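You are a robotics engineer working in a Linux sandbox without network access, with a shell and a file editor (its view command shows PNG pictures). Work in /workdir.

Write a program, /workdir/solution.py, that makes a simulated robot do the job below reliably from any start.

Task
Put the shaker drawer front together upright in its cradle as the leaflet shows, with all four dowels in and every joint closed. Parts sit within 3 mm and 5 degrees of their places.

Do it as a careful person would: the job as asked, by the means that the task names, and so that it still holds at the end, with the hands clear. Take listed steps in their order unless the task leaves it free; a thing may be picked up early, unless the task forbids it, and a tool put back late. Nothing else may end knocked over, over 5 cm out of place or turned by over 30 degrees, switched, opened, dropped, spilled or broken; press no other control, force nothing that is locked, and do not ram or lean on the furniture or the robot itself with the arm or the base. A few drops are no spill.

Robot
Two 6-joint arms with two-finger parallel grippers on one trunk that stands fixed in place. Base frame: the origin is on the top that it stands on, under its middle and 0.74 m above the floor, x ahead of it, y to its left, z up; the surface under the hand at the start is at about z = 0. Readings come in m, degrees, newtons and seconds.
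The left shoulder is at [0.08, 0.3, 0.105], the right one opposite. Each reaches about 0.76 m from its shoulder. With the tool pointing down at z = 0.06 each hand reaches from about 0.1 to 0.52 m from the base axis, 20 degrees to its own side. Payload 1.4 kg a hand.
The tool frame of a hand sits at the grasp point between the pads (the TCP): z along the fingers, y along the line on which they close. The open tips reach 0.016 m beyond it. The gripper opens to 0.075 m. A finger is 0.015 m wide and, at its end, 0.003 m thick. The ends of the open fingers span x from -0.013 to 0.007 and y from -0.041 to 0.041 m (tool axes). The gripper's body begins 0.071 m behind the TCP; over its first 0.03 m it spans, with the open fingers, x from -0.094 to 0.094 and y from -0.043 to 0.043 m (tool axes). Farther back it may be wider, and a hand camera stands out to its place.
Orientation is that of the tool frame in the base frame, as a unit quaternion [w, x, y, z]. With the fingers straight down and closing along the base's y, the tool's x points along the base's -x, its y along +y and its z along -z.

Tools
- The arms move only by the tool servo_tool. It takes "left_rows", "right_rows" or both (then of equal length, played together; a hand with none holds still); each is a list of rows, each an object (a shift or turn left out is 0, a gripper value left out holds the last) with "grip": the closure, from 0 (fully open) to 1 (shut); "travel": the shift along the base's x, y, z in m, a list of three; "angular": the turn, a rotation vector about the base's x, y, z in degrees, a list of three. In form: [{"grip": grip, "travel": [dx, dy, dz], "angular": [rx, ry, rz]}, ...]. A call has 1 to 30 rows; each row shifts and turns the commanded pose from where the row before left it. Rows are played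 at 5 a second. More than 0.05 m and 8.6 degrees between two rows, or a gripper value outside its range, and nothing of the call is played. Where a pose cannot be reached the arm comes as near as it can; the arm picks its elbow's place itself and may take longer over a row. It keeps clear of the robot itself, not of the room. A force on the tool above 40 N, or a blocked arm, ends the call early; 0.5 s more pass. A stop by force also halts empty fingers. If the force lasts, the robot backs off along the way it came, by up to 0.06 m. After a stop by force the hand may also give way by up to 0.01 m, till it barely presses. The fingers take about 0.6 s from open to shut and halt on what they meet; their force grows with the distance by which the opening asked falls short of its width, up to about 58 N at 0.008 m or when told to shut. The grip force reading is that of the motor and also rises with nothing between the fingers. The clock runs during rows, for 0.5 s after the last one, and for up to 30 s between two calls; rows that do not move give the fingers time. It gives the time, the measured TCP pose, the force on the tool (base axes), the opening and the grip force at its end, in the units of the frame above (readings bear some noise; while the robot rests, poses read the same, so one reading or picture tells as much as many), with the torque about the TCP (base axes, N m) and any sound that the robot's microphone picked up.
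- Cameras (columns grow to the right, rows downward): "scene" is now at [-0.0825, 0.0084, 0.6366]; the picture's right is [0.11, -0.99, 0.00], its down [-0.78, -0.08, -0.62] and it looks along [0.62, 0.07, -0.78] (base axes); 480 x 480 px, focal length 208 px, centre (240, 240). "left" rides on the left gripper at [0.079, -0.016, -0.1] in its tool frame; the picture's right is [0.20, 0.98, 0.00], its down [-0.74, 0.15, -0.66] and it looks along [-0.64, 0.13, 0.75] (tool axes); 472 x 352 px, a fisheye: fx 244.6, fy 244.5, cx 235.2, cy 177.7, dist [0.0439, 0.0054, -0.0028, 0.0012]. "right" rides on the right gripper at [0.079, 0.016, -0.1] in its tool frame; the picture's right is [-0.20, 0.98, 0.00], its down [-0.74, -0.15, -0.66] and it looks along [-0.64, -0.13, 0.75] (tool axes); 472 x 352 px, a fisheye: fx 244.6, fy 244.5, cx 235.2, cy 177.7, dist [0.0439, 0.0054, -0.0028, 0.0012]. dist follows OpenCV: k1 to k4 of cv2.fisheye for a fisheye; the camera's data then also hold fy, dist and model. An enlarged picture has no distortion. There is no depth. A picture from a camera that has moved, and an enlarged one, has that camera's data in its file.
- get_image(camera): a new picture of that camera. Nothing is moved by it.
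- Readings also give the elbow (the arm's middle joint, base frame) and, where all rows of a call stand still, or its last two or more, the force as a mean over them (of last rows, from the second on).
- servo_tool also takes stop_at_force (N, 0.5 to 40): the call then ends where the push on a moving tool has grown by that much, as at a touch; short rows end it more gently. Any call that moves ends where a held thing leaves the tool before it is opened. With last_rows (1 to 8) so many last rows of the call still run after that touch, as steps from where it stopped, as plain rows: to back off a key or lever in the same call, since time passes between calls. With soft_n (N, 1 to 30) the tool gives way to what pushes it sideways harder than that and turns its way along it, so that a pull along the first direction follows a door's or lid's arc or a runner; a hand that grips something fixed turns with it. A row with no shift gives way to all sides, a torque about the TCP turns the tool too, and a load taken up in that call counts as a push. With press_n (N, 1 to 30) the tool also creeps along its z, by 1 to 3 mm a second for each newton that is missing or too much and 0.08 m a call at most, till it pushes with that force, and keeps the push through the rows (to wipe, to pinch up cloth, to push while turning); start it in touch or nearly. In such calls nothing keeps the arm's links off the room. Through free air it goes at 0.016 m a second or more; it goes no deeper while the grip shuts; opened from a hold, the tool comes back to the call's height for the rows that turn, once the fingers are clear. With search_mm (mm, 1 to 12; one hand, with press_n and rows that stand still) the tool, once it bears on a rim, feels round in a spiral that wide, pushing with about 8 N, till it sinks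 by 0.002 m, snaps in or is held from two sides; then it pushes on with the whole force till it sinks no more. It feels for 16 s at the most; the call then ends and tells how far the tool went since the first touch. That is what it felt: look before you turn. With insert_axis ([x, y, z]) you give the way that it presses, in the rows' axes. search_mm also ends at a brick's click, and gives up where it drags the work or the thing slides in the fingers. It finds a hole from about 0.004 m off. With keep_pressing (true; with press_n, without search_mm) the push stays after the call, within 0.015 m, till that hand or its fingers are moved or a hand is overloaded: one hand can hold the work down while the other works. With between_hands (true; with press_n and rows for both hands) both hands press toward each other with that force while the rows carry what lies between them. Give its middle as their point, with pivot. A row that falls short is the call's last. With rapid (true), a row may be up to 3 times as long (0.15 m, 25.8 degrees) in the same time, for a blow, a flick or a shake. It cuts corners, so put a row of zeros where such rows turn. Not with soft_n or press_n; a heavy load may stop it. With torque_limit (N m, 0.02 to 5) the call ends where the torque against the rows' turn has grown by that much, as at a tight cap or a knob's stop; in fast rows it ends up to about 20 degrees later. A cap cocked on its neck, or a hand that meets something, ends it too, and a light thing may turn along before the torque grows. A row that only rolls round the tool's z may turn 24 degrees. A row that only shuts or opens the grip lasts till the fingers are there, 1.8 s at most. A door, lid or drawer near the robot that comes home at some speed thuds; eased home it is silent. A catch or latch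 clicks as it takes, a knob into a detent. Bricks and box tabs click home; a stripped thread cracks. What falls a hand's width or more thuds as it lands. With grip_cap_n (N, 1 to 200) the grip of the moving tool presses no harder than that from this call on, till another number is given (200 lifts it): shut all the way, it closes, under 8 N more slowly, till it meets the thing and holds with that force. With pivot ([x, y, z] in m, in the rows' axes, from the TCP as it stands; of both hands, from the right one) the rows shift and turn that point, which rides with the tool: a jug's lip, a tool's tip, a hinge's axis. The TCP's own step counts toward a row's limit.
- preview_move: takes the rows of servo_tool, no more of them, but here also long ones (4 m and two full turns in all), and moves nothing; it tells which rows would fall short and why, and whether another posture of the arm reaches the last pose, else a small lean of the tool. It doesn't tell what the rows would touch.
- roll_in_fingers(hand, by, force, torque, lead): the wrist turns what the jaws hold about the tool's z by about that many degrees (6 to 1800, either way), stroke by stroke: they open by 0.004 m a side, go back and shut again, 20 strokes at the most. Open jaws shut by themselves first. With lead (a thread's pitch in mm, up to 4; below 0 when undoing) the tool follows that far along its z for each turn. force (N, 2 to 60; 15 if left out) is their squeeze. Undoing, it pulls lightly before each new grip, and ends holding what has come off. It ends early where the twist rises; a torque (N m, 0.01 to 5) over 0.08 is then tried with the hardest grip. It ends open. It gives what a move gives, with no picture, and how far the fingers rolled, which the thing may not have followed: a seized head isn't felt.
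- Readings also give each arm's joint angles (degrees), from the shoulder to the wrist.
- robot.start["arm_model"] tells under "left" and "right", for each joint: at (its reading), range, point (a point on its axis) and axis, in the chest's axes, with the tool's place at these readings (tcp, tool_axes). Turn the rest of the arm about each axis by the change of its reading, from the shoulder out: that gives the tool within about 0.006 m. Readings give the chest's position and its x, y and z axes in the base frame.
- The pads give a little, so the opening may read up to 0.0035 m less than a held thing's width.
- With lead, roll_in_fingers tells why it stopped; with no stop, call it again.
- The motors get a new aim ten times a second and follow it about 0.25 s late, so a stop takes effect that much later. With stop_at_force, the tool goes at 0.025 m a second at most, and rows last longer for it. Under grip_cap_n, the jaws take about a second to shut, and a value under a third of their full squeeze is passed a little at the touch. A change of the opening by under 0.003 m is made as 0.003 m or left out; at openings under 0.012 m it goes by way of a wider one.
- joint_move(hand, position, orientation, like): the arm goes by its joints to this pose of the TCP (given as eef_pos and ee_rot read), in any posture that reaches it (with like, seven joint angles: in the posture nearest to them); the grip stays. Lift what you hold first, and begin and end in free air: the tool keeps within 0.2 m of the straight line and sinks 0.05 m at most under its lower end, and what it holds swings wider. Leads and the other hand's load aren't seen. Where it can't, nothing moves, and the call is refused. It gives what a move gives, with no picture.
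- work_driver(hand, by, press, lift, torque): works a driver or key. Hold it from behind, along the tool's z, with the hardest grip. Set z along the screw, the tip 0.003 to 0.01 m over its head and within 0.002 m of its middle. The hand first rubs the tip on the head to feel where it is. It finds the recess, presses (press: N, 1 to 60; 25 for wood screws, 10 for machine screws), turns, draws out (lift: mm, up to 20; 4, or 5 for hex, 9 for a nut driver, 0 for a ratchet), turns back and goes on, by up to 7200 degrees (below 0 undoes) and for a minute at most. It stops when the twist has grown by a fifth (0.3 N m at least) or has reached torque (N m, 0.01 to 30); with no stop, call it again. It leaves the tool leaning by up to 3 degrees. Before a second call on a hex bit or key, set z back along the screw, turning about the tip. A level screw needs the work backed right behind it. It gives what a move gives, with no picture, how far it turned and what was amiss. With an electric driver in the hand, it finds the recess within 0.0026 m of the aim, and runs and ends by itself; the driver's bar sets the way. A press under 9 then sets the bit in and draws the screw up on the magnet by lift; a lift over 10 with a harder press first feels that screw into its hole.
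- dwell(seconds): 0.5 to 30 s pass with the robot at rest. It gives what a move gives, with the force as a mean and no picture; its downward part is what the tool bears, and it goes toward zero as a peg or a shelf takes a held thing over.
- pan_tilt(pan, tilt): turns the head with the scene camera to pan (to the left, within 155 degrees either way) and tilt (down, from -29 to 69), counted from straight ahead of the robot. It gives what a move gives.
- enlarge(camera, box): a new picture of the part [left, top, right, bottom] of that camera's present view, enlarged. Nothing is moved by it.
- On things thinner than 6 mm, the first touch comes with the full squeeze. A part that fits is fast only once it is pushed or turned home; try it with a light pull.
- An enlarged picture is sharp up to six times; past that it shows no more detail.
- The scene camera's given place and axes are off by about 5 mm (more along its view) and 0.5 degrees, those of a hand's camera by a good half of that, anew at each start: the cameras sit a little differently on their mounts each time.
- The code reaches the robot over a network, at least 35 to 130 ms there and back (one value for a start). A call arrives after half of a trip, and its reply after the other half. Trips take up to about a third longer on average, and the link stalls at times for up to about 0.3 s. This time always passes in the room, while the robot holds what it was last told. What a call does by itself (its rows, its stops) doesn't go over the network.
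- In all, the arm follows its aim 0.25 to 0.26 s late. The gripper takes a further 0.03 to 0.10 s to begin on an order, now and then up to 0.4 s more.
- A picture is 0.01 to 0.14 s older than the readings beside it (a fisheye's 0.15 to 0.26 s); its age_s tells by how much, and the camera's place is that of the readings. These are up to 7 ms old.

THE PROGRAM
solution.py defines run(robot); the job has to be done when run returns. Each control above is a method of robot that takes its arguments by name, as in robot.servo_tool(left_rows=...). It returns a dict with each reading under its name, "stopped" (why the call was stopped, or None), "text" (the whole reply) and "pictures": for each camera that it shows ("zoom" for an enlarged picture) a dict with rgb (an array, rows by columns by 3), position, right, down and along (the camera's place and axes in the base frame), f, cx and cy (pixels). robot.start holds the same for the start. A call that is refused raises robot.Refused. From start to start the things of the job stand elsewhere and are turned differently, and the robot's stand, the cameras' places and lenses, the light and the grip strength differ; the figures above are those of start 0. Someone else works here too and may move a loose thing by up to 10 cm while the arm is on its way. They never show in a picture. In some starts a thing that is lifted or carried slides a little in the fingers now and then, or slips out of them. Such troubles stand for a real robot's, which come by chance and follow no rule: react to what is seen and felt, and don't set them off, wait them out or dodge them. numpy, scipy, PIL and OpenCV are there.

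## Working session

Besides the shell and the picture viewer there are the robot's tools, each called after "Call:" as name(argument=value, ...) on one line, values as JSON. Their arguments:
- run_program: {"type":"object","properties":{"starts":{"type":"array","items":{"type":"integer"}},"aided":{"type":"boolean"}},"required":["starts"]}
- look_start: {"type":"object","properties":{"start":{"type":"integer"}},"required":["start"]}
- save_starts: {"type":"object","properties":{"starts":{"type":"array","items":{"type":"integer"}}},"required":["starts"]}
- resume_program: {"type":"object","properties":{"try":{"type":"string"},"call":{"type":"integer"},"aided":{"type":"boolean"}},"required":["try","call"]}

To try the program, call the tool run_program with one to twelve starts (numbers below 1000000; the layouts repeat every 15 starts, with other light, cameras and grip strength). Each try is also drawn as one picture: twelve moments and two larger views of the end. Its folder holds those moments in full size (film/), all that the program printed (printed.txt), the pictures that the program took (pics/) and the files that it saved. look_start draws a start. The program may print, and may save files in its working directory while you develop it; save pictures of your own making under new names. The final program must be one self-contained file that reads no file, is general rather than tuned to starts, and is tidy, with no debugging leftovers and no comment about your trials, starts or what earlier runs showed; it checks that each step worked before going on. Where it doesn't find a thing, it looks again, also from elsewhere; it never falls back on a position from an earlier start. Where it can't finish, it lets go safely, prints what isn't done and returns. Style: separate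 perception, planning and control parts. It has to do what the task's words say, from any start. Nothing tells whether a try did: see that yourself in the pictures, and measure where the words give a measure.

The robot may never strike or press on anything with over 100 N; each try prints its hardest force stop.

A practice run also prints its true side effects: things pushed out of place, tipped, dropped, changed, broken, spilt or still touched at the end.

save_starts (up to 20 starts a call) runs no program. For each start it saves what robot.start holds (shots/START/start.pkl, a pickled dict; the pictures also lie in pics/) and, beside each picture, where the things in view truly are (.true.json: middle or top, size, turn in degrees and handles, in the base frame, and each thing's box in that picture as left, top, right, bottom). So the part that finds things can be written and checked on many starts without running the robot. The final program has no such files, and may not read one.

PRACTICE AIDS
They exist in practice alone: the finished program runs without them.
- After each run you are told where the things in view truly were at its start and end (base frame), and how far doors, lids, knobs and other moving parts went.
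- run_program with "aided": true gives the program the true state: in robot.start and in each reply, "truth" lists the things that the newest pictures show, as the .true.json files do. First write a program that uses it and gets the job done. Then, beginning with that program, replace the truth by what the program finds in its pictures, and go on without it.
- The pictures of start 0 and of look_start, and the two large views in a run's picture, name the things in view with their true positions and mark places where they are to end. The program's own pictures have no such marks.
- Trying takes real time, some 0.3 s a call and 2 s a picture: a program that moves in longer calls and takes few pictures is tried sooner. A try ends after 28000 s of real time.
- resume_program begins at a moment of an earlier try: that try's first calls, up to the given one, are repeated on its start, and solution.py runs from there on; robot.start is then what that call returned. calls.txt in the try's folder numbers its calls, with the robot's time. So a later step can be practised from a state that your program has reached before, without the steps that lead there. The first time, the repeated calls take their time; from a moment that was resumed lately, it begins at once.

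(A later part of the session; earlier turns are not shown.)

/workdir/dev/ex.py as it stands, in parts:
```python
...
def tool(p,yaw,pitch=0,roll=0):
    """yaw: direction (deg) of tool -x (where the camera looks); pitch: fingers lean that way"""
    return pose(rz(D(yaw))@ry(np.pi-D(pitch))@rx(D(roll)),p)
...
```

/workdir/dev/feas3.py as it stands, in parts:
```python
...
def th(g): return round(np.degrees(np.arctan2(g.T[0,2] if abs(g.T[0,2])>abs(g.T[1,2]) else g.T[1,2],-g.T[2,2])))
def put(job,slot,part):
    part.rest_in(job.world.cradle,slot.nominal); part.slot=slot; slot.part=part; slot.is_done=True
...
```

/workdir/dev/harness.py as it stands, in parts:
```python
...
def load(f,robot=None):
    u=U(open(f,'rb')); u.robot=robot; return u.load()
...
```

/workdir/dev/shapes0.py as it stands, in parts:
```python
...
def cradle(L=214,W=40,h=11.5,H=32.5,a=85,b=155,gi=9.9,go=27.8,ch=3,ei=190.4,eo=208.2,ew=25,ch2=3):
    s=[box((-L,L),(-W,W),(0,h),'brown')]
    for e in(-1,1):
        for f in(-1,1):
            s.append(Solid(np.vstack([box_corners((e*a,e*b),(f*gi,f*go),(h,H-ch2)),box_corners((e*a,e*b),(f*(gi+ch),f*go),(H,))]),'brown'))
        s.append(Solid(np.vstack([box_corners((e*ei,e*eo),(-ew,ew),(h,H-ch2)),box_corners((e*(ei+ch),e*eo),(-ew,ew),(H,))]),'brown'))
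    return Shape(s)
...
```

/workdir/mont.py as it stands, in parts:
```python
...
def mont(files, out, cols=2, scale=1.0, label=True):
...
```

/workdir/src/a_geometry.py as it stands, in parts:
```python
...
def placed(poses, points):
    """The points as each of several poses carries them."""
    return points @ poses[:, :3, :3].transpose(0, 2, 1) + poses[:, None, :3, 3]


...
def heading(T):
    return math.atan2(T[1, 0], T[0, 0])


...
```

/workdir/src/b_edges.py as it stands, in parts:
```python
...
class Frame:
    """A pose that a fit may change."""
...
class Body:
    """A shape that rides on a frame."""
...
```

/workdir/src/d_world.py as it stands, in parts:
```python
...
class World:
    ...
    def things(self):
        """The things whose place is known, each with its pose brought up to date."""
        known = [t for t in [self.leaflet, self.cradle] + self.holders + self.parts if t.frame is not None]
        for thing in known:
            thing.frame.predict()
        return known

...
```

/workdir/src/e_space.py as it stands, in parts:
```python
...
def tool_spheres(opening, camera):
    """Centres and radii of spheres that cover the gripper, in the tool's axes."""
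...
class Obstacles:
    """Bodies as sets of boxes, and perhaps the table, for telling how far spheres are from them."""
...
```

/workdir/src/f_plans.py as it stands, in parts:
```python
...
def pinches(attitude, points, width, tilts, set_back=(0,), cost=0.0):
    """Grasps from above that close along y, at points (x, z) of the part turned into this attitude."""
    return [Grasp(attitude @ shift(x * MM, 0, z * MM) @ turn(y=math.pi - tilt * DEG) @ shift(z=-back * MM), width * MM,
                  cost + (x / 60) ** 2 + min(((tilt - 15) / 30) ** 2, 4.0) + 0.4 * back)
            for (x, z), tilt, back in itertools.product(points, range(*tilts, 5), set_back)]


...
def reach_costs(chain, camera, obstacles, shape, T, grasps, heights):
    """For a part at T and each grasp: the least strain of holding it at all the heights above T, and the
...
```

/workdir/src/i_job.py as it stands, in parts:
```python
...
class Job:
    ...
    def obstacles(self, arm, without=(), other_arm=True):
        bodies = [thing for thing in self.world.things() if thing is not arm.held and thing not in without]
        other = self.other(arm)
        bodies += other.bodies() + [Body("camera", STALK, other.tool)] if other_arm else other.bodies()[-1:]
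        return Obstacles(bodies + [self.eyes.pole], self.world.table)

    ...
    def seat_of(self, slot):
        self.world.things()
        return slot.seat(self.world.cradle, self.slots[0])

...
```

```bash
cd /workdir; cat src/c_search.py dev/feas3.py dev/surveys.py; ls runs/018_start5 | head -30; ls runs/018_start5/film
```

```text
from b_edges import *
# ======================================================================================
# Perception: searching the table for things whose place is not known
# ======================================================================================

WORK_AREA = np.array([[-0.3, -1.1], [0.95, 1.1]])
TINT_SPREAD = np.array([0.04, 0.05, 0.06], np.float32)


def grid_over(area, spacing):
    xs, ys = (np.arange(low, high, spacing) for low, high in area.T)
    return np.stack(np.meshgrid(xs, ys, indexing="ij"), -1)


class TableMap:
    """How likely each pixel of an overview is to show each material, and how far the table reaches."""

    def __init__(self, picture):
        self.picture = picture
        tints = tint_of(cv2.GaussianBlur(picture.rgb.astype(np.float32), (0, 0), 1.0))
        grid = grid_over(WORK_AREA, 0.01)
        grid = np.dstack([grid, np.zeros(grid.shape[:2])])
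        samples = self._lookup(tints, grid[(grid[..., 0] > 0.1) & (np.abs(grid[..., 1]) < 0.5)], np.nan)
        tints -= np.median(samples[samples[:, 0] < np.nanpercentile(samples[:, 0], 20) + 0.06], axis=0)
        distances = np.array([np.min([(((tints - tint) / TINT_SPREAD) ** 2).sum(-1) for tint in pair], axis=0)
                              for pair in TINT_TABLE[:ROOM].astype(np.float32)])
        distances[TABLE] *= 0.4
        likelihood = np.exp(-0.5 * (distances - distances.min(0)))
        self.maps = dict(zip(MATERIALS, likelihood / likelihood.sum(0)))
        self.maps["panel"] = self.maps["paper"] = self.maps["panel"] + self.maps["paper"]
        patches, _ = ndimage.label(ndimage.binary_opening(self.at("table", grid) > 0.5, np.ones((3, 3))))
        top = grid[(patches > 0) & (np.bincount(patches.ravel())[patches] > 60)][:, :2]
        self.table = np.percentile(top, (0.5, 99.5), axis=0) + [[-0.01], [0.01]]

    def _lookup(self, image, points, outside):
        pixels = self.picture.project(points)
        inside = self.picture.contains(pixels)
        columns, rows = np.moveaxis(np.where(inside[..., None], pixels, 0).astype(int), -1, 0)
        values = image[rows, columns]
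        values[~inside] = outside
        return values

    def at(self, material, points):
        return self._lookup(self.maps[material], points, 0.0)

    def explain(self, shape, T):
        """Takes the pixels of a known thing out of the search."""
        outline = cv2.convexHull((self.picture.project(transform(T, shape.corners)) - 0.5).round().astype(np.int32))
        for material, likelihood in self.maps.items():
            if material != "table":
                cv2.fillConvexPoly(likelihood, outline, 0.0)

    def merits(self, shape, attitude, places):
        """How well the box around a shape matches the picture at each (x, y, yaw), from 0 to 1."""
        middle, half = (shape.low + shape.high) / 2, (shape.high - shape.low) / 2
        signs, faces, lengths = [], [], []
        for axis, a, b in itertools.product(range(3), SIDES, SIDES):
            count = 1 + int(half[axis] / 0.035)
            for along in (np.arange(count) + 0.5) / count * 2 - 1:
                signs.append(np.roll([along, a, b], axis))
                faces.append(((axis + 1) % 3 + 3 * (a > 0), (axis + 2) % 3 + 3 * (b > 0)))
                lengths.append(half[axis] / count)
        signs, faces = np.array(signs), np.array(faces)
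        yaws = about(2, places[:, 2])
        R = yaws @ attitude[:3, :3]
        centres = yaws @ transform(attitude, middle) + places * [1, 1, 0]
        eye = np.einsum("nji,nj->ni", R, self.picture.frame.T[:3, 3] - centres)
        facing = np.c_[eye < -half, eye > half]
        weights = (facing[:, faces[:, 0]] != facing[:, faces[:, 1]]) * lengths

        def seen(material, points):
            return self.at(material, centres[:, None] + points @ R.transpose(0, 2, 1))

        inner, outer = signs * np.maximum(half - 4 * MM, 0.3 * half), signs * (half + 6 * MM)
        rim = seen(shape.material, inner) * (1 - seen(shape.material, outer)) * (0.4 + 0.6 * seen("table", outer))
        filled = seen(shape.material, inner[::3] * 0.5).mean(1)
        return 0.8 * (rim * weights).sum(1) / weights.sum(1) + 0.2 * filled

    def find(self, shape, attitude, contents=(), yaws=(-math.pi, 0.0)):
        """The best pose on the table, and its merit, for a shape that rests in the given attitude.

        `contents` lists what stands in it, as shapes with their poses in the shape's axes."""
        def merits_of(places):
            own = np.concatenate([self.merits(shape, attitude, chunk)
                                  for chunk in np.array_split(places, len(places) // 4000 + 1)])
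            best = np.argsort(-own)[:3000]
            if contents:
                held = np.mean([self.merits(part, attitude @ at, places[best]) for part, at in contents], axis=0)
                return places[best], np.sqrt(own[best] * held)
            return places[best], own[best]

        size = np.linalg.norm(shape.high - shape.low)
        spacing, turn_step = np.clip(size / 25, 3 * MM, 12 * MM), min(0.025 / size, 15 * DEG)
        grid = grid_over(self.table + [[0.03], [-0.03]], spacing).reshape(-1, 2)
        middle = np.c_[grid, np.full(len(grid), transform(attitude, (shape.low + shape.high) / 2)[2])]
        likely = sum(self.at(material, middle) for material in {shape.material, *(p.material for p, _ in contents)})
        grid = grid[likely > 0.4]
        if not len(grid):
            return attitude, 0.0
        places, merits = merits_of(np.vstack([np.c_[grid, np.full(len(grid), yaw)]
                                              for yaw in np.arange(*yaws, turn_step)]))
        steps = np.array(list(itertools.product((-1, 0, 1), repeat=3))) * (spacing, spacing, turn_step)
        for scale in (0.5, 0.3, 0.15):
            places, merits = merits_of((places[np.argsort(-merits)[:25], None] + scale * steps).reshape(-1, 3))
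        return flat_pose(*places[merits.argmax()]) @ attitude, merits.max()
import os; os.environ['OMP_NUM_THREADS']='1'; os.environ['OPENBLAS_NUM_THREADS']='1'
import harness as H, sys, time
from i_job import *
def th(g): return round(np.degrees(np.arctan2(g.T[0,2] if abs(g.T[0,2])>abs(g.T[1,2]) else g.T[1,2],-g.T[2,2])))
def put(job,slot,part):
    part.rest_in(job.world.cradle,slot.nominal); part.slot=slot; slot.part=part; slot.is_done=True
if __name__=='__main__':
  for S in sys.argv[1:]:
    job=H.load(f'jobs/{S}.pkl'); print('L',S,'cradle yaw',round(heading(job.world.cradle.T)/DEG)); t=time.time()
    for slot in job.slots:
        G=GRASPS[slot.shape]; gc=np.array([g.cost for g in G]); s=''; opts=[]
        parts=[p for p in job.world.parts if p.shape is slot.shape and p.slot is None]
        for arm in job.arms:
            pl=job.place_costs(arm,slot,G)[0]+gc
            s+=f' || {arm.hand[0]} place {pl.min():.1f}'
            for p in parts:
                pk=job.pick_costs(arm,p,G)[0]; b=np.argmin(pk+pl); opts.append(((pk+pl)[b],(pk+gc).min(),p))
                if np.isfinite(pk).any() and slot.shape is not DOWEL: s+=f' | pick {(pk+gc).min():.1f} both {(pk+pl)[b]:.1f}'+(f' θ{th(G[b])} x{G[b].T[0,3]*1000:.0f}' if np.isfinite((pk+pl)[b]) else '')
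        best=min(opts,key=lambda o:o[:2])
        if best[0]>4 or slot.shape is PANEL: print('  ',slot.name,f'{best[0]:.1f}',s)
        put(job,slot,best[2])
"""offline surveys of all layouts -> dev/jobs/S.pkl"""
import os; os.environ['OMP_NUM_THREADS']='1'; os.environ['OPENBLAS_NUM_THREADS']='1'
import harness as H, pickle, glob, sys, time
from i_job import *
from data import true_bodies
class Fake:
    def __init__(s,S):
        s.start=pickle.load(open(f'/workdir/shots/{S}/start.pkl','rb')); s.L=[l[3] for l in pickle.load(open(glob.glob(f'/workdir/runs/00[89]_start{S}/log.pkl')[0],'rb'))]; s.n=0; s.pics=0
    def get_image(s,**k): return s.L.pop(0) if len(s.L)>1 else s.L[0]
    enlarge=get_image
def make(S):
    f=Fake(S); r=H.Robot(f); job=Job(r); f.L.pop(0); last=f.L.pop(0)
    for a in job.arms: a._absorb(last); a.aim=a.read
    t=time.time(); job.eyes.survey(); s=f'{S} {time.time()-t:.0f}s '; tb=true_bodies(S)
    for th in job.world.things():
        c=[b for b in tb if b.shape is th.shape]
        if c and th.shape is not LEAFLET:
            b=min(c,key=lambda b:np.linalg.norm(b.T[:3,3]-th.T[:3,3])); e=(th.T[:3,3]-b.T[:3,3])*1000
            if th.support is None: s+=f'{th.name[:3]} {e[0]:.0f},{e[1]:.0f},{(heading(th.T)-heading(b.T)+np.pi/2)%np.pi/DEG-90:.0f}° | '
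            if th.shape is RAIL and b.T[2,2]*th.T[2,2]<0 or th.shape is STILE and b.T[:3,0]@th.T[:3,0]<0: s+=f' WRONG {th.name} '
        if th.is_doubted: s+=f' ?{th.name} '
    print(s,flush=True); os.makedirs('jobs',exist_ok=True); H.dump(job,f'jobs/{S}.pkl')
if __name__=='__main__':
    for S in sys.argv[1:]: make(int(S))
calls.txt
film
film.png
fits
log.pkl
looks
pics
printed.txt
solution.py
state_101.pkl
state_118.pkl
state_133.pkl
state_135.pkl
state_150.pkl
state_167.pkl
state_184.pkl
state_186.pkl
state_198.pkl
state_215.pkl
state_23.pkl
state_231.pkl
state_233.pkl
state_259.pkl
state_26.pkl
state_272.pkl
state_288.pkl
state_290.pkl
state_304.pkl
state_317.pkl
state_40.pkl
00_0s.png
01_26s.png
02_51s.png
03_68s.png
04_92s.png
05_121s.png
06_154s.png
07_199s.png
08_257s.png
09_307s.png
10_382s.png
11_473s.png
```

View /workdir/runs/018_start5/film.png

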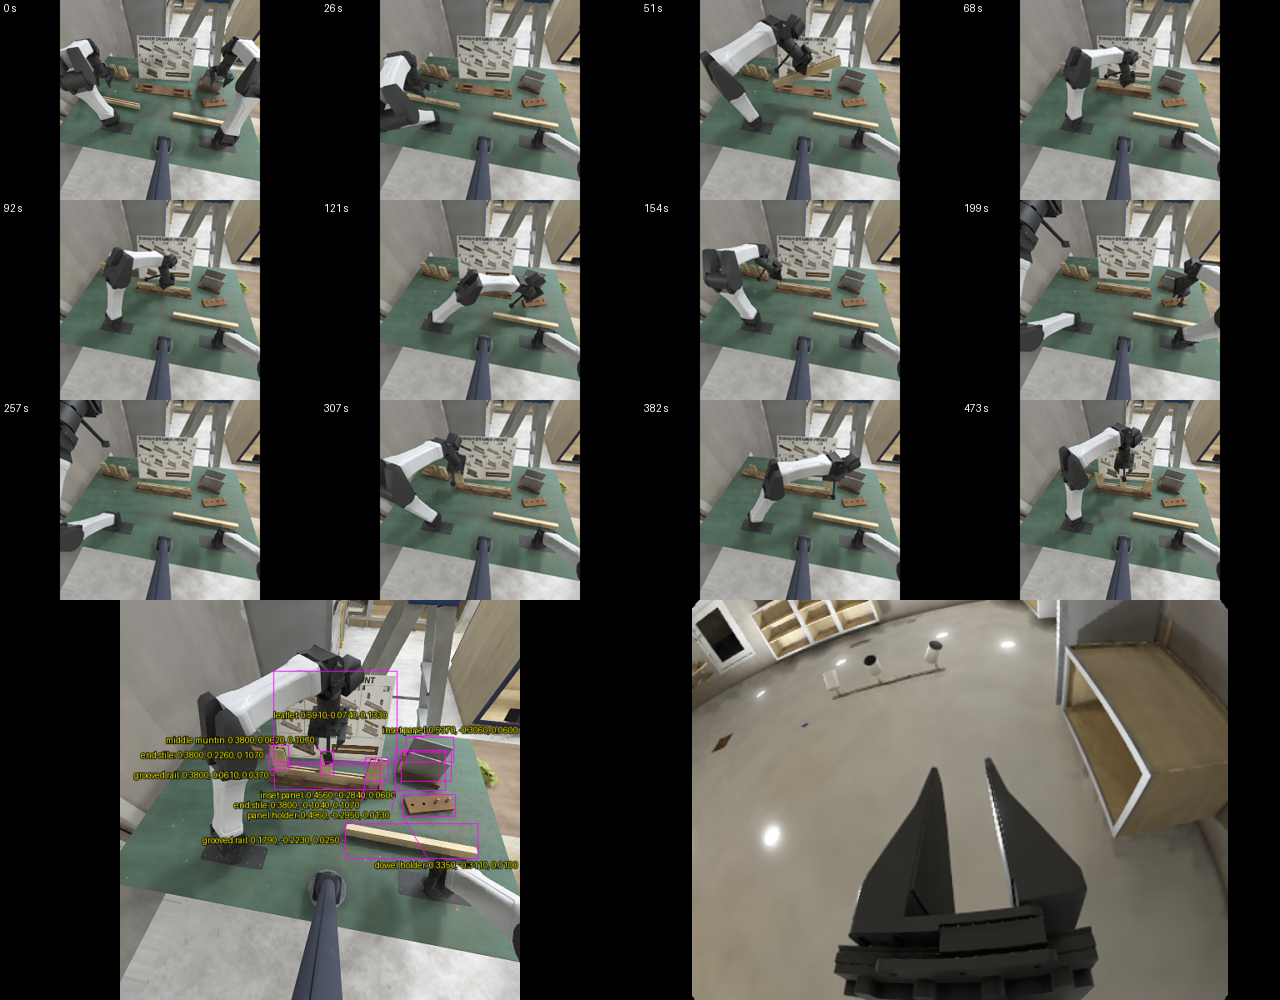

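```bash
cd /workdir; tail -n 90 runs/018_start5/printed.txt | cut -c1-220
```

```text
== first stile left 0.5 [ 0.  0. 30.] 30 0.05
  [171] fit tool 3.0mm 0.99° | sti:0.94/15 sti:0.95/55 mun:0.68/40 sti:0.90/20
  [175] fit tool 0.2mm 0.23° | sti:0.95/21 sti:0.92/137 mun:0.68/62 sti:0.97/31
groove False
shut 0.0495 [-2.1 -0.7  0. ]
  [184] fit tool 0.7mm 0.40° | sti:0.95/20 sti*:0.72/39 mun:0.75/51 sti:0.93/27
@184 picked
  [186] fit tool 1.0mm 0.22° | lea:0.72/35 sti:0.88/23 rai:0.93/28 sti*:0.81/67 mun:0.86/21 sti:0.95/36 dow:0.89/18
@186 over
  [190] fit tool 0.5mm 0.11° | lea:0.87/59 cra:0.96/83 sti:0.76/32 rai:0.97/165 sti*:0.87/209 mun:0.84/18 sti:0.94/63 dow:0.85/70
look [-0.7 -1.3 35. ] lean [-0.6  0.1 -0.2] F [ 1.6 -0.8  1. ]
steer [ 0.7 -0.5 30.6] lean [-0.   0.  -0.3] F [ 0.9 -0.4  0.7]
steer [ 1.3 -0.2 26.7] lean [ 0.1 -0.1 -0. ] F [ 2.4 -0.1  1.5]
steer [ 0.1  0.5 23.6] lean [ 0.2 -0.2  0.1] F [ 1.9 -0.7  1.4]
steer [-0.1  0.1 19.3] lean [ 0.2 -0.2  0.1] F [ 1.8 -0.9  0.5]
  [197] fit tool 0.1mm 0.04° | lea:0.95/57 cra:0.94/79 sti:0.87/30 rai:0.98/127 sti*:0.82/182 mun:0.85/19 sti:0.86/48 dow:0.60/19
look [ 0.1  0.  19.4] lean [ 0.3 -0.2  0.1] F [ 1.8 -0.9  0.5]
down [ 0.1 -0.4 12.4] lean [ 0.3 -0.2  0.1] F [ 2.7 -0.2  0.3]
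@198 entered
push 4.0 [-0.  -1.2  0.8] lean [-0.3  0.1  0.1] F [ 0.9 -1.4  4.3]
  [202] fit tool 0.5mm 0.07° | lea:0.98/56 cra:0.84/88 sti:0.93/28 rai:0.95/102 sti*:0.78/168 mun:0.74/18 sti:0.93/43
look [-0.1 -0.6  0.7] lean [-0.2  0.1 -0.2] F [ 0.9 -1.4  4.3]
push 12.0 [-0.4 -0.7  0.8] lean [-0.2  0.3 -0.3] F [ 0.3 -0.1 11.5]
  [206] fit tool 0.2mm 0.08° | lea:0.98/56 cra:0.79/88 sti:0.89/27 rai:0.99/103 sti*:0.75/169 mun:0.79/18 sti:0.96/44
look [-0.2 -0.6  0.6] lean [-0.2  0.3 -0.3] F [ 0.3 -0.1 11.5]
  [210] fit tool 0.2mm 0.08° | lea:0.98/57 cra:0.82/87 sti:0.89/26 rai:0.99/101 sti*:0.76/169 mun:0.79/18 sti:0.96/44
look [-0.4 -0.2  0.4] lean [-0.1  0.3 -0.2] F [-1.4 -0.5 -0.8]
  [215] fit tool 0.8mm 0.16° | lea:0.98/64 cra:0.97/68 sti:0.77/29 rai:0.99/99 sti:0.92/180 mun:0.85/19 sti:0.92/62
left [-1.2  0.   0.4 -0.1  0.2  0.1]
@215 second stile
== second stile left 1.52 [ 0.  0. 30.] 50 0.05
  [218] fit tool 1.6mm 0.70° | sti:0.92/11 mun:0.97/33 sti:0.97/34
  [222] fit tool 0.5mm 0.30° | lea:0.18/10 sti:0.96/23 mun:0.94/35 sti:0.97/59
groove False
shut 0.0495 [-1.   0.  -0.3]
  [231] fit tool 1.3mm 0.23° ?leaflet | sti:0.97/30 mun:0.94/34 sti*:0.91/43
@231 picked
  [233] fit tool 3.3mm 0.64° | lea:0.85/45 rai:0.93/14 sti*:0.78/64
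@233 over
  [237] fit tool 2.5mm 0.48° | lea:0.78/68 cra:0.89/92 rai:0.98/120 sti*:0.59/231 dow:0.84/43 dow:0.92/11
look [ 0.3  1.8 24.4] lean [ 0.2 -1.2  0.2] F [ 1.9 -4.7  0.6]
steer [-0.4 -0.8 18.7] lean [ 0.3  0.3 -0.1] F [ 1.3 -4.2 -0.6]
  [245] fit tool 0.9mm 0.18° | lea:0.79/60 cra:0.80/102 rai:0.98/116 sti*:0.67/198 dow:0.74/22 dow:0.92/11
look [ 0.4 -1.2 18.8] lean [ 0.4  0.3 -0.5] F [ 1.3 -4.2 -0.6]
steer [ 0.8 -0.  23.8] lean [-0.2  0.3  0.1] F [-0.7  2.9 -2.4]
  [253] fit tool 2.1mm 0.26° | lea:0.79/66 cra:0.84/92 rai:0.98/120 sti*:0.57/229 dow:0.84/44 dow:0.92/11
look [-0.5  1.7 24.3] lean [-0.4  0.3  0.4] F [-0.7  2.9 -2.4]
steer [-0.3  0.2 20.1] lean [-0.2  0.  -0. ] F [ 0.4 -0.3 -1. ]
  [258] fit tool 0.5mm 0.08° | lea:0.81/62 cra:0.74/96 rai:0.98/128 sti*:0.65/216 dow:0.76/28 dow:0.92/11
look [-0.1 -0.2 19.8] lean [-0.1 -0.  -0. ] F [ 0.4 -0.3 -1. ]
down [ 0.2 -0.  14.8] lean [-0.2  0.   0.1] F [ 1.  -3.   0.9]
@259 entered
push 4.0 [-0.2 -0.   0.5] lean [ 0.3 -0.2 -0. ] F [ 1.2 -2.6  5.7]
  [263] fit tool 0.7mm 0.17° | lea:0.89/70 cra:0.78/110 rai:0.99/74 sti*:0.53/143 dow:0.92/11
look [-0.1  0.5  0.3] lean [ 0.5 -0.  -0.1] F [ 1.2 -2.6  5.7]
  [267] fit tool 0.3mm 0.06° | lea:0.88/68 cra:0.78/106 rai:0.97/74 sti*:0.55/141 dow:0.92/11
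look [-0.1  0.4  0.1] lean [ 0.3 -0.1 -0.1] F [-1.4  4.6 -1.4]
  [272] fit tool 0.8mm 0.29° | lea:0.89/62 rai:0.99/71 sti:0.82/159 cra:0.91/88 dow:0.92/11
left [ 0.7 -0.   0.1  0.4  0.1  0.1]
@272 muntin
== muntin left 0.1 [ 0.  0. 30.] 20 0.04
  [275] fit tool 2.1mm 0.76° | lea:0.50/21 sti:0.92/48 mun:0.94/70
  [279] fit tool 1.1mm 0.13° ?leaflet | sti:0.98/87 mun:0.88/191
groove False
shut 0.0391 [ 1.  -0.4  0.5]
  [288] fit tool 0.7mm 0.28° ?leaflet | sti:0.95/60 mun*:0.78/39
@288 picked
  [290] fit tool 0.7mm 0.45° | lea:0.74/49 cra:0.91/21 rai:0.98/46 sti:0.91/33 mun*:0.71/57 sti:0.95/21
@290 over
the muntin has slid in the fingers
  [294] fit tool 0.5mm 0.09° | lea:0.65/102 cra:0.89/123 rai:0.99/222 sti:0.93/26 mun*:0.74/123 sti:0.95/18
look [-2.  -0.1 20.4] lean [0.2 0.8 0.3] F [ 2.4 -0.5  0.8]
steer [-0.1 -1.  16.1] lean [0.  0.1 0.2] F [ 2.1 -2.7  1. ]
steer [ 0.1  0.3 12.1] lean [0.  0.1 0.3] F [ 0.  -0.6 -0.2]
  [299] fit tool 0.9mm 0.17° | lea:0.89/102 cra:0.84/124 rai:0.99/219 sti:0.92/24 mun*:0.80/107 sti:0.95/18
look [ 1.  -0.  12.1] lean [ 0.1 -0.   0.1] F [ 0.  -0.6 -0.2]
steer [ 0.  -0.1 12.2] lean [ 0.3 -0.  -0.1] F [ 2.2 -2.1 -0.2]
  [303] fit tool 0.3mm 0.04° | lea:0.94/101 cra:0.87/124 rai:0.99/221 sti:0.92/25 mun*:0.79/106 sti:0.95/18
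look [-0.1  0.2 12.1] lean [ 0.2  0.  -0. ] F [ 2.2 -2.1 -0.2]
down [-0.1  0.7  2.9] lean [ 0.2  0.  -0.1] F [ 2.  -2.5  0.2]
@304 entered
push 4.0 [-1.5  0.  -0.1] lean [-0.3  0.3  0. ] F [-0.6 -0.5  3.1]
  [308] fit tool 0.3mm 0.04° | lea:0.99/101 cra:0.88/128 rai:0.99/214 sti:0.95/19 mun*:0.85/92 sti:0.93/14
look [-1.5 -0.3  0.2] lean [-0.5  0.2 -0. ] F [-0.6 -0.5  3.1]
  [312] fit tool 0.6mm 0.04° | lea:0.99/100 cra:0.92/127 rai:0.99/214 sti:0.95/19 mun*:0.84/94 sti:0.93/14
look [-1.3 -0.5  0.2] lean [-0.6  0.2 -0.1] F [ 2.  -0.1  0.7]
  [317] fit tool 0.8mm 0.08° | lea:0.97/101 cra:0.94/108 rai:0.99/209 sti:0.95/36 mun:0.79/125 sti:0.95/19
left [-1.8 -0.3 -0.1 -0.3 -0.1 -0.1]
@317 end
1053 s real
```

```bash
cd /workdir/dev; cat > feas4.py <<'EOF'
import os; os.environ['OMP_NUM_THREADS']='1'; os.environ['OPENBLAS_NUM_THREADS']='1'
import harness as H, sys, time
from i_job import *
from feas3 import put, th
pts=[(x,z) for x in range(-56,57,14) for z in (42,30,18,6,-6,-18)]
G=pinches(np.eye(4),pts,5.8,(-45,115))
c,r=tool_spheres(0.0,np.array([0.079,0,-0.1])); b=r>0.01
gaps=Obstacles([Body("p",PANEL,Frame(np.eye(4)))]).gaps(placed(np.array([g.T for g in G]),c[b]),r[b])
G=[g for g,k in zip(G,gaps) if k>2*MM]
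def nm(g): return f'(x{g.T[0,3]*1000:.0f} z{g.T[2,3]*1000:.0f} θ{th(g)})'
if __name__=='__main__':
  print(len(G))
  for S in sys.argv[1:]:
    job=H.load(f'jobs/{S}.pkl'); w=job.world; w.things()
    if S==sys.argv[1]:
        ch=job.arms[1].tool.nominal; print(np.degrees(ch.low),np.degrees(ch.high),ch.lengths*1000,ch.tool*1000,ch.base*1000,ch.shoulder_offset,np.degrees(ch.elbow_kink))
    for slot in job.slots[:6]: put(job,slot,next(p for p in w.parts if p.shape is slot.shape and p.slot is None))
    P=[p for p in w.parts if p.shape is PANEL]; P.sort(key=lambda p:p.T[0,3]); ph=w.holders[1]
    print('L',S,'holder',ph.T[:2,3]*1000,round(heading(ph.T)/DEG),'cradle',w.cradle.T[:2,3]*1000,round(heading(w.cradle.T)/DEG))
    R=job.arms[1]; cam=R.camera.relative[:3,3]
    pk=[]
    for i,p in enumerate(P):
        k=reach_costs(R.chain,cam,job.obstacles(R,P[:i+1],False),PANEL,p.T,G,(0,0.022))[0]; pk.append(k)
        print(f'   pick{i} {k.min():.1f} {nm(G[k.argmin()])} n={np.isfinite(k).sum()}',end='')
    print()
    for slot in job.slots[6:8]:
        s='   '+slot.name[:3]
        for arm in job.arms:
            for low in (0,0.03):
                pl=reach_costs(arm.chain,arm.camera.relative[:3,3],job.obstacles(arm,(),False),PANEL,job.seat_of(slot),G,(low,slot.clear+0.004))[0]
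                if np.isfinite(pl).any():
                    s+=f' | {arm.hand[0]}{low*1000:.0f} {pl.min():.1f}{nm(G[pl.argmin()])}'
                    if arm is R: s+=' both '+' '.join(f'{(k+pl).min():.1f}'+(nm(G[(k+pl).argmin()]) if np.isfinite(k+pl).any() else '') for k in pk)
        print(s,flush=True)
EOF
(python feas4.py 0 1 2 3 4 5 6 7 > /tmp/a.txt 2>&1 &  python feas4.py 8 9 10 11 12 13 14 > /tmp/b.txt 2>&1; wait); cat /tmp/a.txt /tmp/b.txt
```

```text
810
[-148.  -88.    2.  -88.  -88. -118.] [148. 118. 175.  88.  88. 118.] [264.  252.2  74.1] [ 44.   -0.  166.2] [  60.1 -299.9  104.8] 0.020000999975001255 13.769157369670676
L 0 holder [ 497.2 -292.5] -104 cradle [374.4  58.1] -90
   pick0 0.1 (x56 z6 θ10) n=615   pick1 0.4 (x28 z18 θ45) n=185
   fir | l30 3.2(x28 z42 θ50) | r0 0.2(x-14 z42 θ60) both 0.8(x-14 z42 θ60) 4.9(x0 z30 θ55) | r30 0.1(x-14 z42 θ60) both 0.4(x-28 z18 θ55) 4.0(x0 z30 θ55)
   sec | l0 0.1(x-14 z30 θ45) | l30 0.1(x14 z42 θ50) | r0 0.1(x-28 z42 θ50) both 0.5(x-14 z42 θ50) 3.5(x-14 z18 θ40) | r30 0.1(x-14 z18 θ45) both 0.4(x-14 z18 θ45) 2.4(x28 z30 θ45)
L 1 holder [ 514.5 -276.4] -92 cradle [377.4  61.4] -90
   pick0 0.2 (x56 z6 θ15) n=455   pick1 inf (x-56 z42 θ-25) n=0
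   fir | l30 3.7(x28 z42 θ50) | r0 0.2(x-14 z42 θ60) both inf inf | r30 0.1(x-14 z30 θ60) both inf inf
   sec | l0 0.1(x-14 z30 θ45) | l30 0.1(x14 z42 θ50) | r0 0.1(x-28 z42 θ50) both 3.7(x-14 z18 θ40) inf | r30 0.1(x-14 z18 θ45) both 2.3(x28 z18 θ40) inf
L 2 holder [ 520.7 -272.1] -75 cradle [326.6  57.8] -90
   pick0 0.2 (x42 z6 θ15) n=572   pick1 inf (x-56 z42 θ-25) n=0
   fir | l0 4.0(x-14 z30 θ50) | l30 1.9(x28 z42 θ45) | r0 0.1(x-14 z42 θ55) both 1.0(x-14 z30 θ50) inf | r30 0.0(x0 z42 θ55) both 0.7(x0 z30 θ50) inf
   sec | l0 0.1(x-14 z30 θ40) | l30 0.1(x14 z30 θ40) | r0 0.1(x-14 z42 θ45) both 0.8(x-14 z30 θ40) inf | r30 0.1(x28 z30 θ40) both 0.3(x28 z30 θ40) inf
L 3 holder [ 402.1 -605.6] -103 cradle [ 280.7 -245. ] -90
   pick0 0.1 (x56 z6 θ15) n=357   pick1 0.2 (x28 z18 θ45) n=170
   fir | l0 0.0(x-28 z42 θ50) | l30 0.0(x-14 z30 θ50) | r0 4.4(x0 z18 θ45) both 5.9(x0 z18 θ45) 4.6(x0 z18 θ45) | r30 2.3(x28 z18 θ35) both 2.4(x28 z18 θ35) 2.7(x28 z30 θ45)
   sec | l30 0.0(x-28 z42 θ75)
L 4 holder [ 551.6 -294.5] -125 cradle [380.  62.] -90
   pick0 0.1 (x56 z30 θ30) n=459   pick1 0.1 (x28 z30 θ50) n=327
   fir | l30 4.4(x28 z42 θ50) | r0 0.2(x-14 z42 θ60) both 0.4(x-14 z42 θ60) 0.4(x-14 z42 θ60) | r30 0.1(x-14 z30 θ60) both 0.2(x-14 z30 θ60) 0.3(x-14 z30 θ60)
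   sec | l0 0.1(x-14 z30 θ45) | l30 0.1(x0 z42 θ50) | r0 0.1(x-28 z42 θ50) both 0.3(x-28 z42 θ50) 0.3(x-28 z42 θ50) | r30 0.1(x-14 z18 θ45) both 0.3(x-14 z18 θ45) 0.3(x-14 z18 θ45)
L 5 holder [ 488.7 -294.6] -106 cradle [375.7  61.9] -91
   pick0 0.1 (x42 z6 θ5) n=623   pick1 0.2 (x28 z18 θ40) n=354
   fir | l30 4.2(x28 z42 θ50) | r0 0.2(x-14 z42 θ60) both 0.6(x-14 z42 θ60) 2.6(x0 z42 θ60) | r30 0.1(x-14 z42 θ60) both 0.4(x-28 z18 θ55) 2.0(x-28 z18 θ55)
   sec | l0 0.1(x-14 z30 θ45) | l30 0.1(x14 z42 θ50) | r0 0.1(x-28 z42 θ50) both 0.5(x-28 z42 θ50) 1.6(x-14 z18 θ40) | r30 0.1(x-14 z30 θ45) both 0.4(x-14 z18 θ45) 0.9(x-14 z18 θ45)
L 6 holder [ 555.3 -294.1] -111 cradle [379.7  64.6] -90
   pick0 0.1 (x14 z6 θ20) n=576   pick1 1.3 (x-28 z-18 θ110) n=46
   fir | l30 4.3(x28 z42 θ50) | r0 0.3(x-14 z42 θ60) both 0.6(x-14 z42 θ60) inf | r30 0.1(x-14 z30 θ60) both 0.4(x-28 z18 θ55) 2.7(x-14 z42 θ75)
   sec | l0 0.1(x-14 z30 θ45) | l30 0.1(x14 z42 θ50) | r0 0.1(x-28 z42 θ50) both 0.4(x-28 z42 θ50) inf | r30 0.1(x-14 z18 θ45) both 0.4(x-14 z18 θ45) 3.8(x-28 z18 θ65)
L 7 holder [ 495.4 -598.6] -90 cradle [ 390.8 -235.7] -90
   pick0 0.1 (x14 z6 θ30) n=320   pick1 0.2 (x28 z42 θ65) n=39
   fir | l0 0.6(x-28 z42 θ60) | l30 0.1(x-28 z18 θ60)
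   sec | l30 0.0(x-42 z42 θ90)
810
[-148.  -88.    2.  -88.  -88. -118.] [148. 118. 175.  88.  88. 118.] [264.  252.3  74. ] [ 44.    0.  166.3] [  60.2 -300.1  105.2] 0.020000999975001262 13.761973867945954
L 8 holder [ 548.  -262.3] -84 cradle [384.2  63. ] -89
   pick0 1.3 (x-56 z6 θ-5) n=132   pick1 inf (x-56 z42 θ-25) n=0
   fir | l30 4.2(x28 z42 θ50) | r0 0.4(x-14 z42 θ60) both inf inf | r30 0.1(x-14 z30 θ60) both inf inf
   sec | l0 0.1(x-14 z30 θ45) | l30 0.1(x0 z30 θ50) | r0 0.2(x-28 z42 θ50) both inf inf | r30 0.1(x-14 z18 θ45) both inf inf
L 9 holder [ 462.5 -259.4] -82 cradle [384.1  62.7] -90
   pick0 0.1 (x56 z-6 θ-20) n=452   pick1 1.4 (x-56 z6 θ-5) n=149
   fir | l30 4.1(x28 z42 θ50) | r0 0.3(x-14 z42 θ60) both inf inf | r30 0.1(x-14 z30 θ60) both inf inf
   sec | l0 0.1(x-14 z42 θ50) | l30 0.1(x0 z30 θ50) | r0 0.2(x-28 z42 θ50) both 5.0(x-14 z18 θ40) inf | r30 0.1(x-14 z18 θ45) both 1.5(x28 z42 θ45) 5.5(x28 z18 θ40)
L 10 holder [ 517.4 -311.2] -104 cradle [382.2  56.6] -90
   pick0 0.1 (x56 z6 θ15) n=596   pick1 4.9 (x42 z-18 θ-40) n=2
   fir | l30 3.8(x28 z42 θ50) | r0 0.2(x-14 z42 θ60) both 1.9(x0 z42 θ60) inf | r30 0.1(x-14 z30 θ60) both 0.9(x-28 z18 θ55) inf
   sec | l0 0.1(x-14 z42 θ50) | l30 0.1(x-14 z18 θ45) | r0 0.2(x-28 z42 θ50) both 0.7(x-14 z30 θ45) inf | r30 0.1(x-14 z18 θ45) both 0.4(x-14 z18 θ45) inf
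L 11 holder [ 462.5 -309.1] -98 cradle [383.9  63.1] -89
   pick0 0.1 (x56 z6 θ-5) n=538   pick1 1.0 (x0 z6 θ-10) n=232
   fir | l30 4.2(x28 z42 θ50) | r0 0.3(x-14 z42 θ60) both 7.6(x0 z30 θ55) inf | r30 0.1(x-14 z30 θ60) both 5.4(x-42 z6 θ50) inf
   sec | l0 0.1(x-14 z30 θ45) | l30 0.1(x0 z42 θ50) | r0 0.2(x-14 z42 θ50) both 1.9(x-14 z18 θ40) inf | r30 0.1(x-14 z18 θ45) both 1.2(x-14 z18 θ45) 4.2(x28 z18 θ40)
L 12 holder [ 447.9 -260.9] -87 cradle [374.6  55.1] -90
   pick0 0.1 (x56 z-6 θ-25) n=511   pick1 0.5 (x-56 z6 θ-5) n=270
   fir | l30 3.2(x28 z42 θ50) | r0 0.2(x-14 z42 θ60) both inf inf | r30 0.1(x-14 z30 θ60) both 5.7(x-42 z6 θ45) inf
   sec | l0 0.1(x-14 z30 θ45) | l30 0.1(x14 z42 θ50) | r0 0.1(x-28 z42 θ50) both 2.3(x-14 z18 θ40) 7.4(x-14 z6 θ30) | r30 0.1(x-14 z18 θ45) both 1.5(x0 z18 θ40) 3.9(x28 z18 θ40)
L 13 holder [ 471.6 -302.5] -72 cradle [321.5  58.5] -90
   pick0 0.1 (x56 z6 θ5) n=612   pick1 0.2 (x14 z6 θ25) n=289
   fir | l0 4.0(x-14 z30 θ50) | l30 1.8(x28 z42 θ45) | r0 0.1(x-14 z42 θ55) both 0.4(x-28 z42 θ50) 3.0(x-28 z42 θ50) | r30 0.0(x0 z42 θ55) both 0.3(x-28 z18 θ45) 2.9(x-42 z30 θ45)
   sec | l0 0.1(x-14 z30 θ40) | l30 0.1(x28 z30 θ40) | r0 0.1(x-14 z42 θ45) both 0.4(x-14 z42 θ45) 1.6(x-14 z42 θ40) | r30 0.1(x28 z30 θ40) both 0.3(x28 z30 θ40) 0.3(x28 z30 θ40)
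L 14 holder [ 546.  -286.7] -80 cradle [384.3  63. ] -90
   pick0 0.5 (x14 z6 θ30) n=294   pick1 inf (x-56 z42 θ-25) n=0
   fir | l30 4.5(x28 z42 θ50) | r0 0.4(x-14 z42 θ60) both inf inf | r30 0.1(x-14 z30 θ60) both 10.4(x-42 z6 θ45) inf
   sec | l0 0.1(x-14 z42 θ50) | l30 0.1(x0 z30 θ50) | r0 0.2(x-28 z42 θ50) both 3.7(x-14 z18 θ40) inf | r30 0.1(x-14 z18 θ45) both 2.6(x28 z30 θ45) inf
```

```bash
cd /workdir; ls runs/; ls runs/018_start5/pics | head -20; python - <<'EOF'
import glob
from mont import mont
import cv2
fs=sorted(glob.glob('runs/018_start5/pics/*zoom*.png'))[:6]
print(fs)
ims=[cv2.imread(f) for f in fs]
print([i.shape for i in ims])
EOF
cat mont.py dev/sub.py dev/replay.py
```

```text
002_start1
003_start1
005_start1
006_start1
007_start1
008_start0
008_start1
008_start2
008_start3
008_start4
008_start5
008_start6
008_start7
009_start10
009_start11
009_start12
009_start13
009_start14
009_start8
009_start9
010_start15
011_start0
012_start0
013_start0
014_start0
015_start0
016_start0
017_start0
018_start0
018_start4
018_start5
018_start6
000_left.json
000_left.png
000_right.json
000_right.png
000_scene.json
000_scene.png
004_scene.json
004_scene.png
005_zoom.json
005_zoom.png
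006_zoom.json
006_zoom.png
007_zoom.json
007_zoom.png
008_zoom.json
008_zoom.png
009_zoom.json
009_zoom.png
010_zoom.json
010_zoom.png
['runs/018_start5/pics/005_zoom.png', 'runs/018_start5/pics/006_zoom.png', 'runs/018_start5/pics/007_zoom.png', 'runs/018_start5/pics/008_zoom.png', 'runs/018_start5/pics/009_zoom.png', 'runs/018_start5/pics/010_zoom.png']
[(480, 480, 3), (480, 480, 3), (480, 480, 3), (480, 480, 3), (480, 480, 3), (480, 480, 3)]
import sys, cv2, numpy as np
def mont(files, out, cols=2, scale=1.0, label=True):
    ims=[cv2.imread(f) if isinstance(f,str) else f for f in files]
    h=max(i.shape[0] for i in ims); w=max(i.shape[1] for i in ims)
    rows=(len(ims)+cols-1)//cols
    H,W=int(h*scale),int(w*scale)
    M=np.zeros((rows*H,cols*W,3),np.uint8)
    for k,i in enumerate(ims):
        j=cv2.resize(i,(int(i.shape[1]*scale),int(i.shape[0]*scale)),interpolation=cv2.INTER_CUBIC if scale>1 else cv2.INTER_AREA)
        if label and isinstance(files[k],str): cv2.putText(j,files[k].split('/')[-1][:-4],(3,14),0,0.45,(0,255,255),1)
        M[(k//cols)*H:(k//cols)*H+j.shape[0],(k%cols)*W:(k%cols)*W+j.shape[1]]=j
    cv2.imwrite(out,M)
if __name__=='__main__':
    mont(sys.argv[4:],sys.argv[1],int(sys.argv[2]),float(sys.argv[3]))
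def sub(f,*pairs):
    f='/workdir/'+f; s=open(f).read()
    for a,b in pairs:
        assert s.count(a)==1,(f,s.count(a),a); s=s.replace(a,b)
    open(f,'w').write(s)
"""python replay.py RUN CALL: repeats a look offline; overlay in view/fits"""
import harness as H, sys, glob, json, cv2, os, time
from i_job import *
class Replay:
    def __init__(s,run,k):
        fs=[f for f in sorted(glob.glob(run+'/pics/*.png'),key=lambda f:int(os.path.basename(f).split('_')[0])) if not os.path.basename(f).startswith('000')]
        s.fs=fs[k:]; s.n=0; s.pics=0
    def nxt(s):
        f=s.fs.pop(0); d=json.load(open(f[:-3]+'json')); d['rgb']=cv2.imread(f)[...,::-1].copy(); return d
    def get_image(s,camera): return {'pictures':{camera:s.nxt()}}
    def enlarge(s,camera,box): return {'pictures':{'zoom':s.nxt()}}
def replay(run,n,first=[True]):
    run=glob.glob(f'/workdir/runs/{run:03d}*')[0]
    f=max(f for f in glob.glob(run+'/looks/*.pkl') if int(f[-8:-4])<n)
    job,arm,a,k,pics=H.load(f); r=Replay(run,pics); r.n=n; job.eyes.robot=r; os.chdir('/workdir/view')
    if first: H.install(r,{'replay':1}); first.clear()
    H.CUR['robot']=r
    t=time.time(); s=job.eyes.look(arm,*a,**k); print(f'{time.time()-t:.1f}s'); return job,arm,s
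if __name__=='__main__':
    for n in sys.argv[2:]: replay(int(sys.argv[1]),int(n))
```

```bash
cd /workdir; python - <<'EOF'
import cv2
from mont import mont
a=cv2.imread('runs/018_start5/pics/007_zoom.png')
b=cv2.imread('runs/018_start5/pics/000_right.png')
mont([a,cv2.resize(b,None,fx=1.36,fy=1.36)],'view/m.png',2,1.2)
EOF
```

```text
(no output)
```

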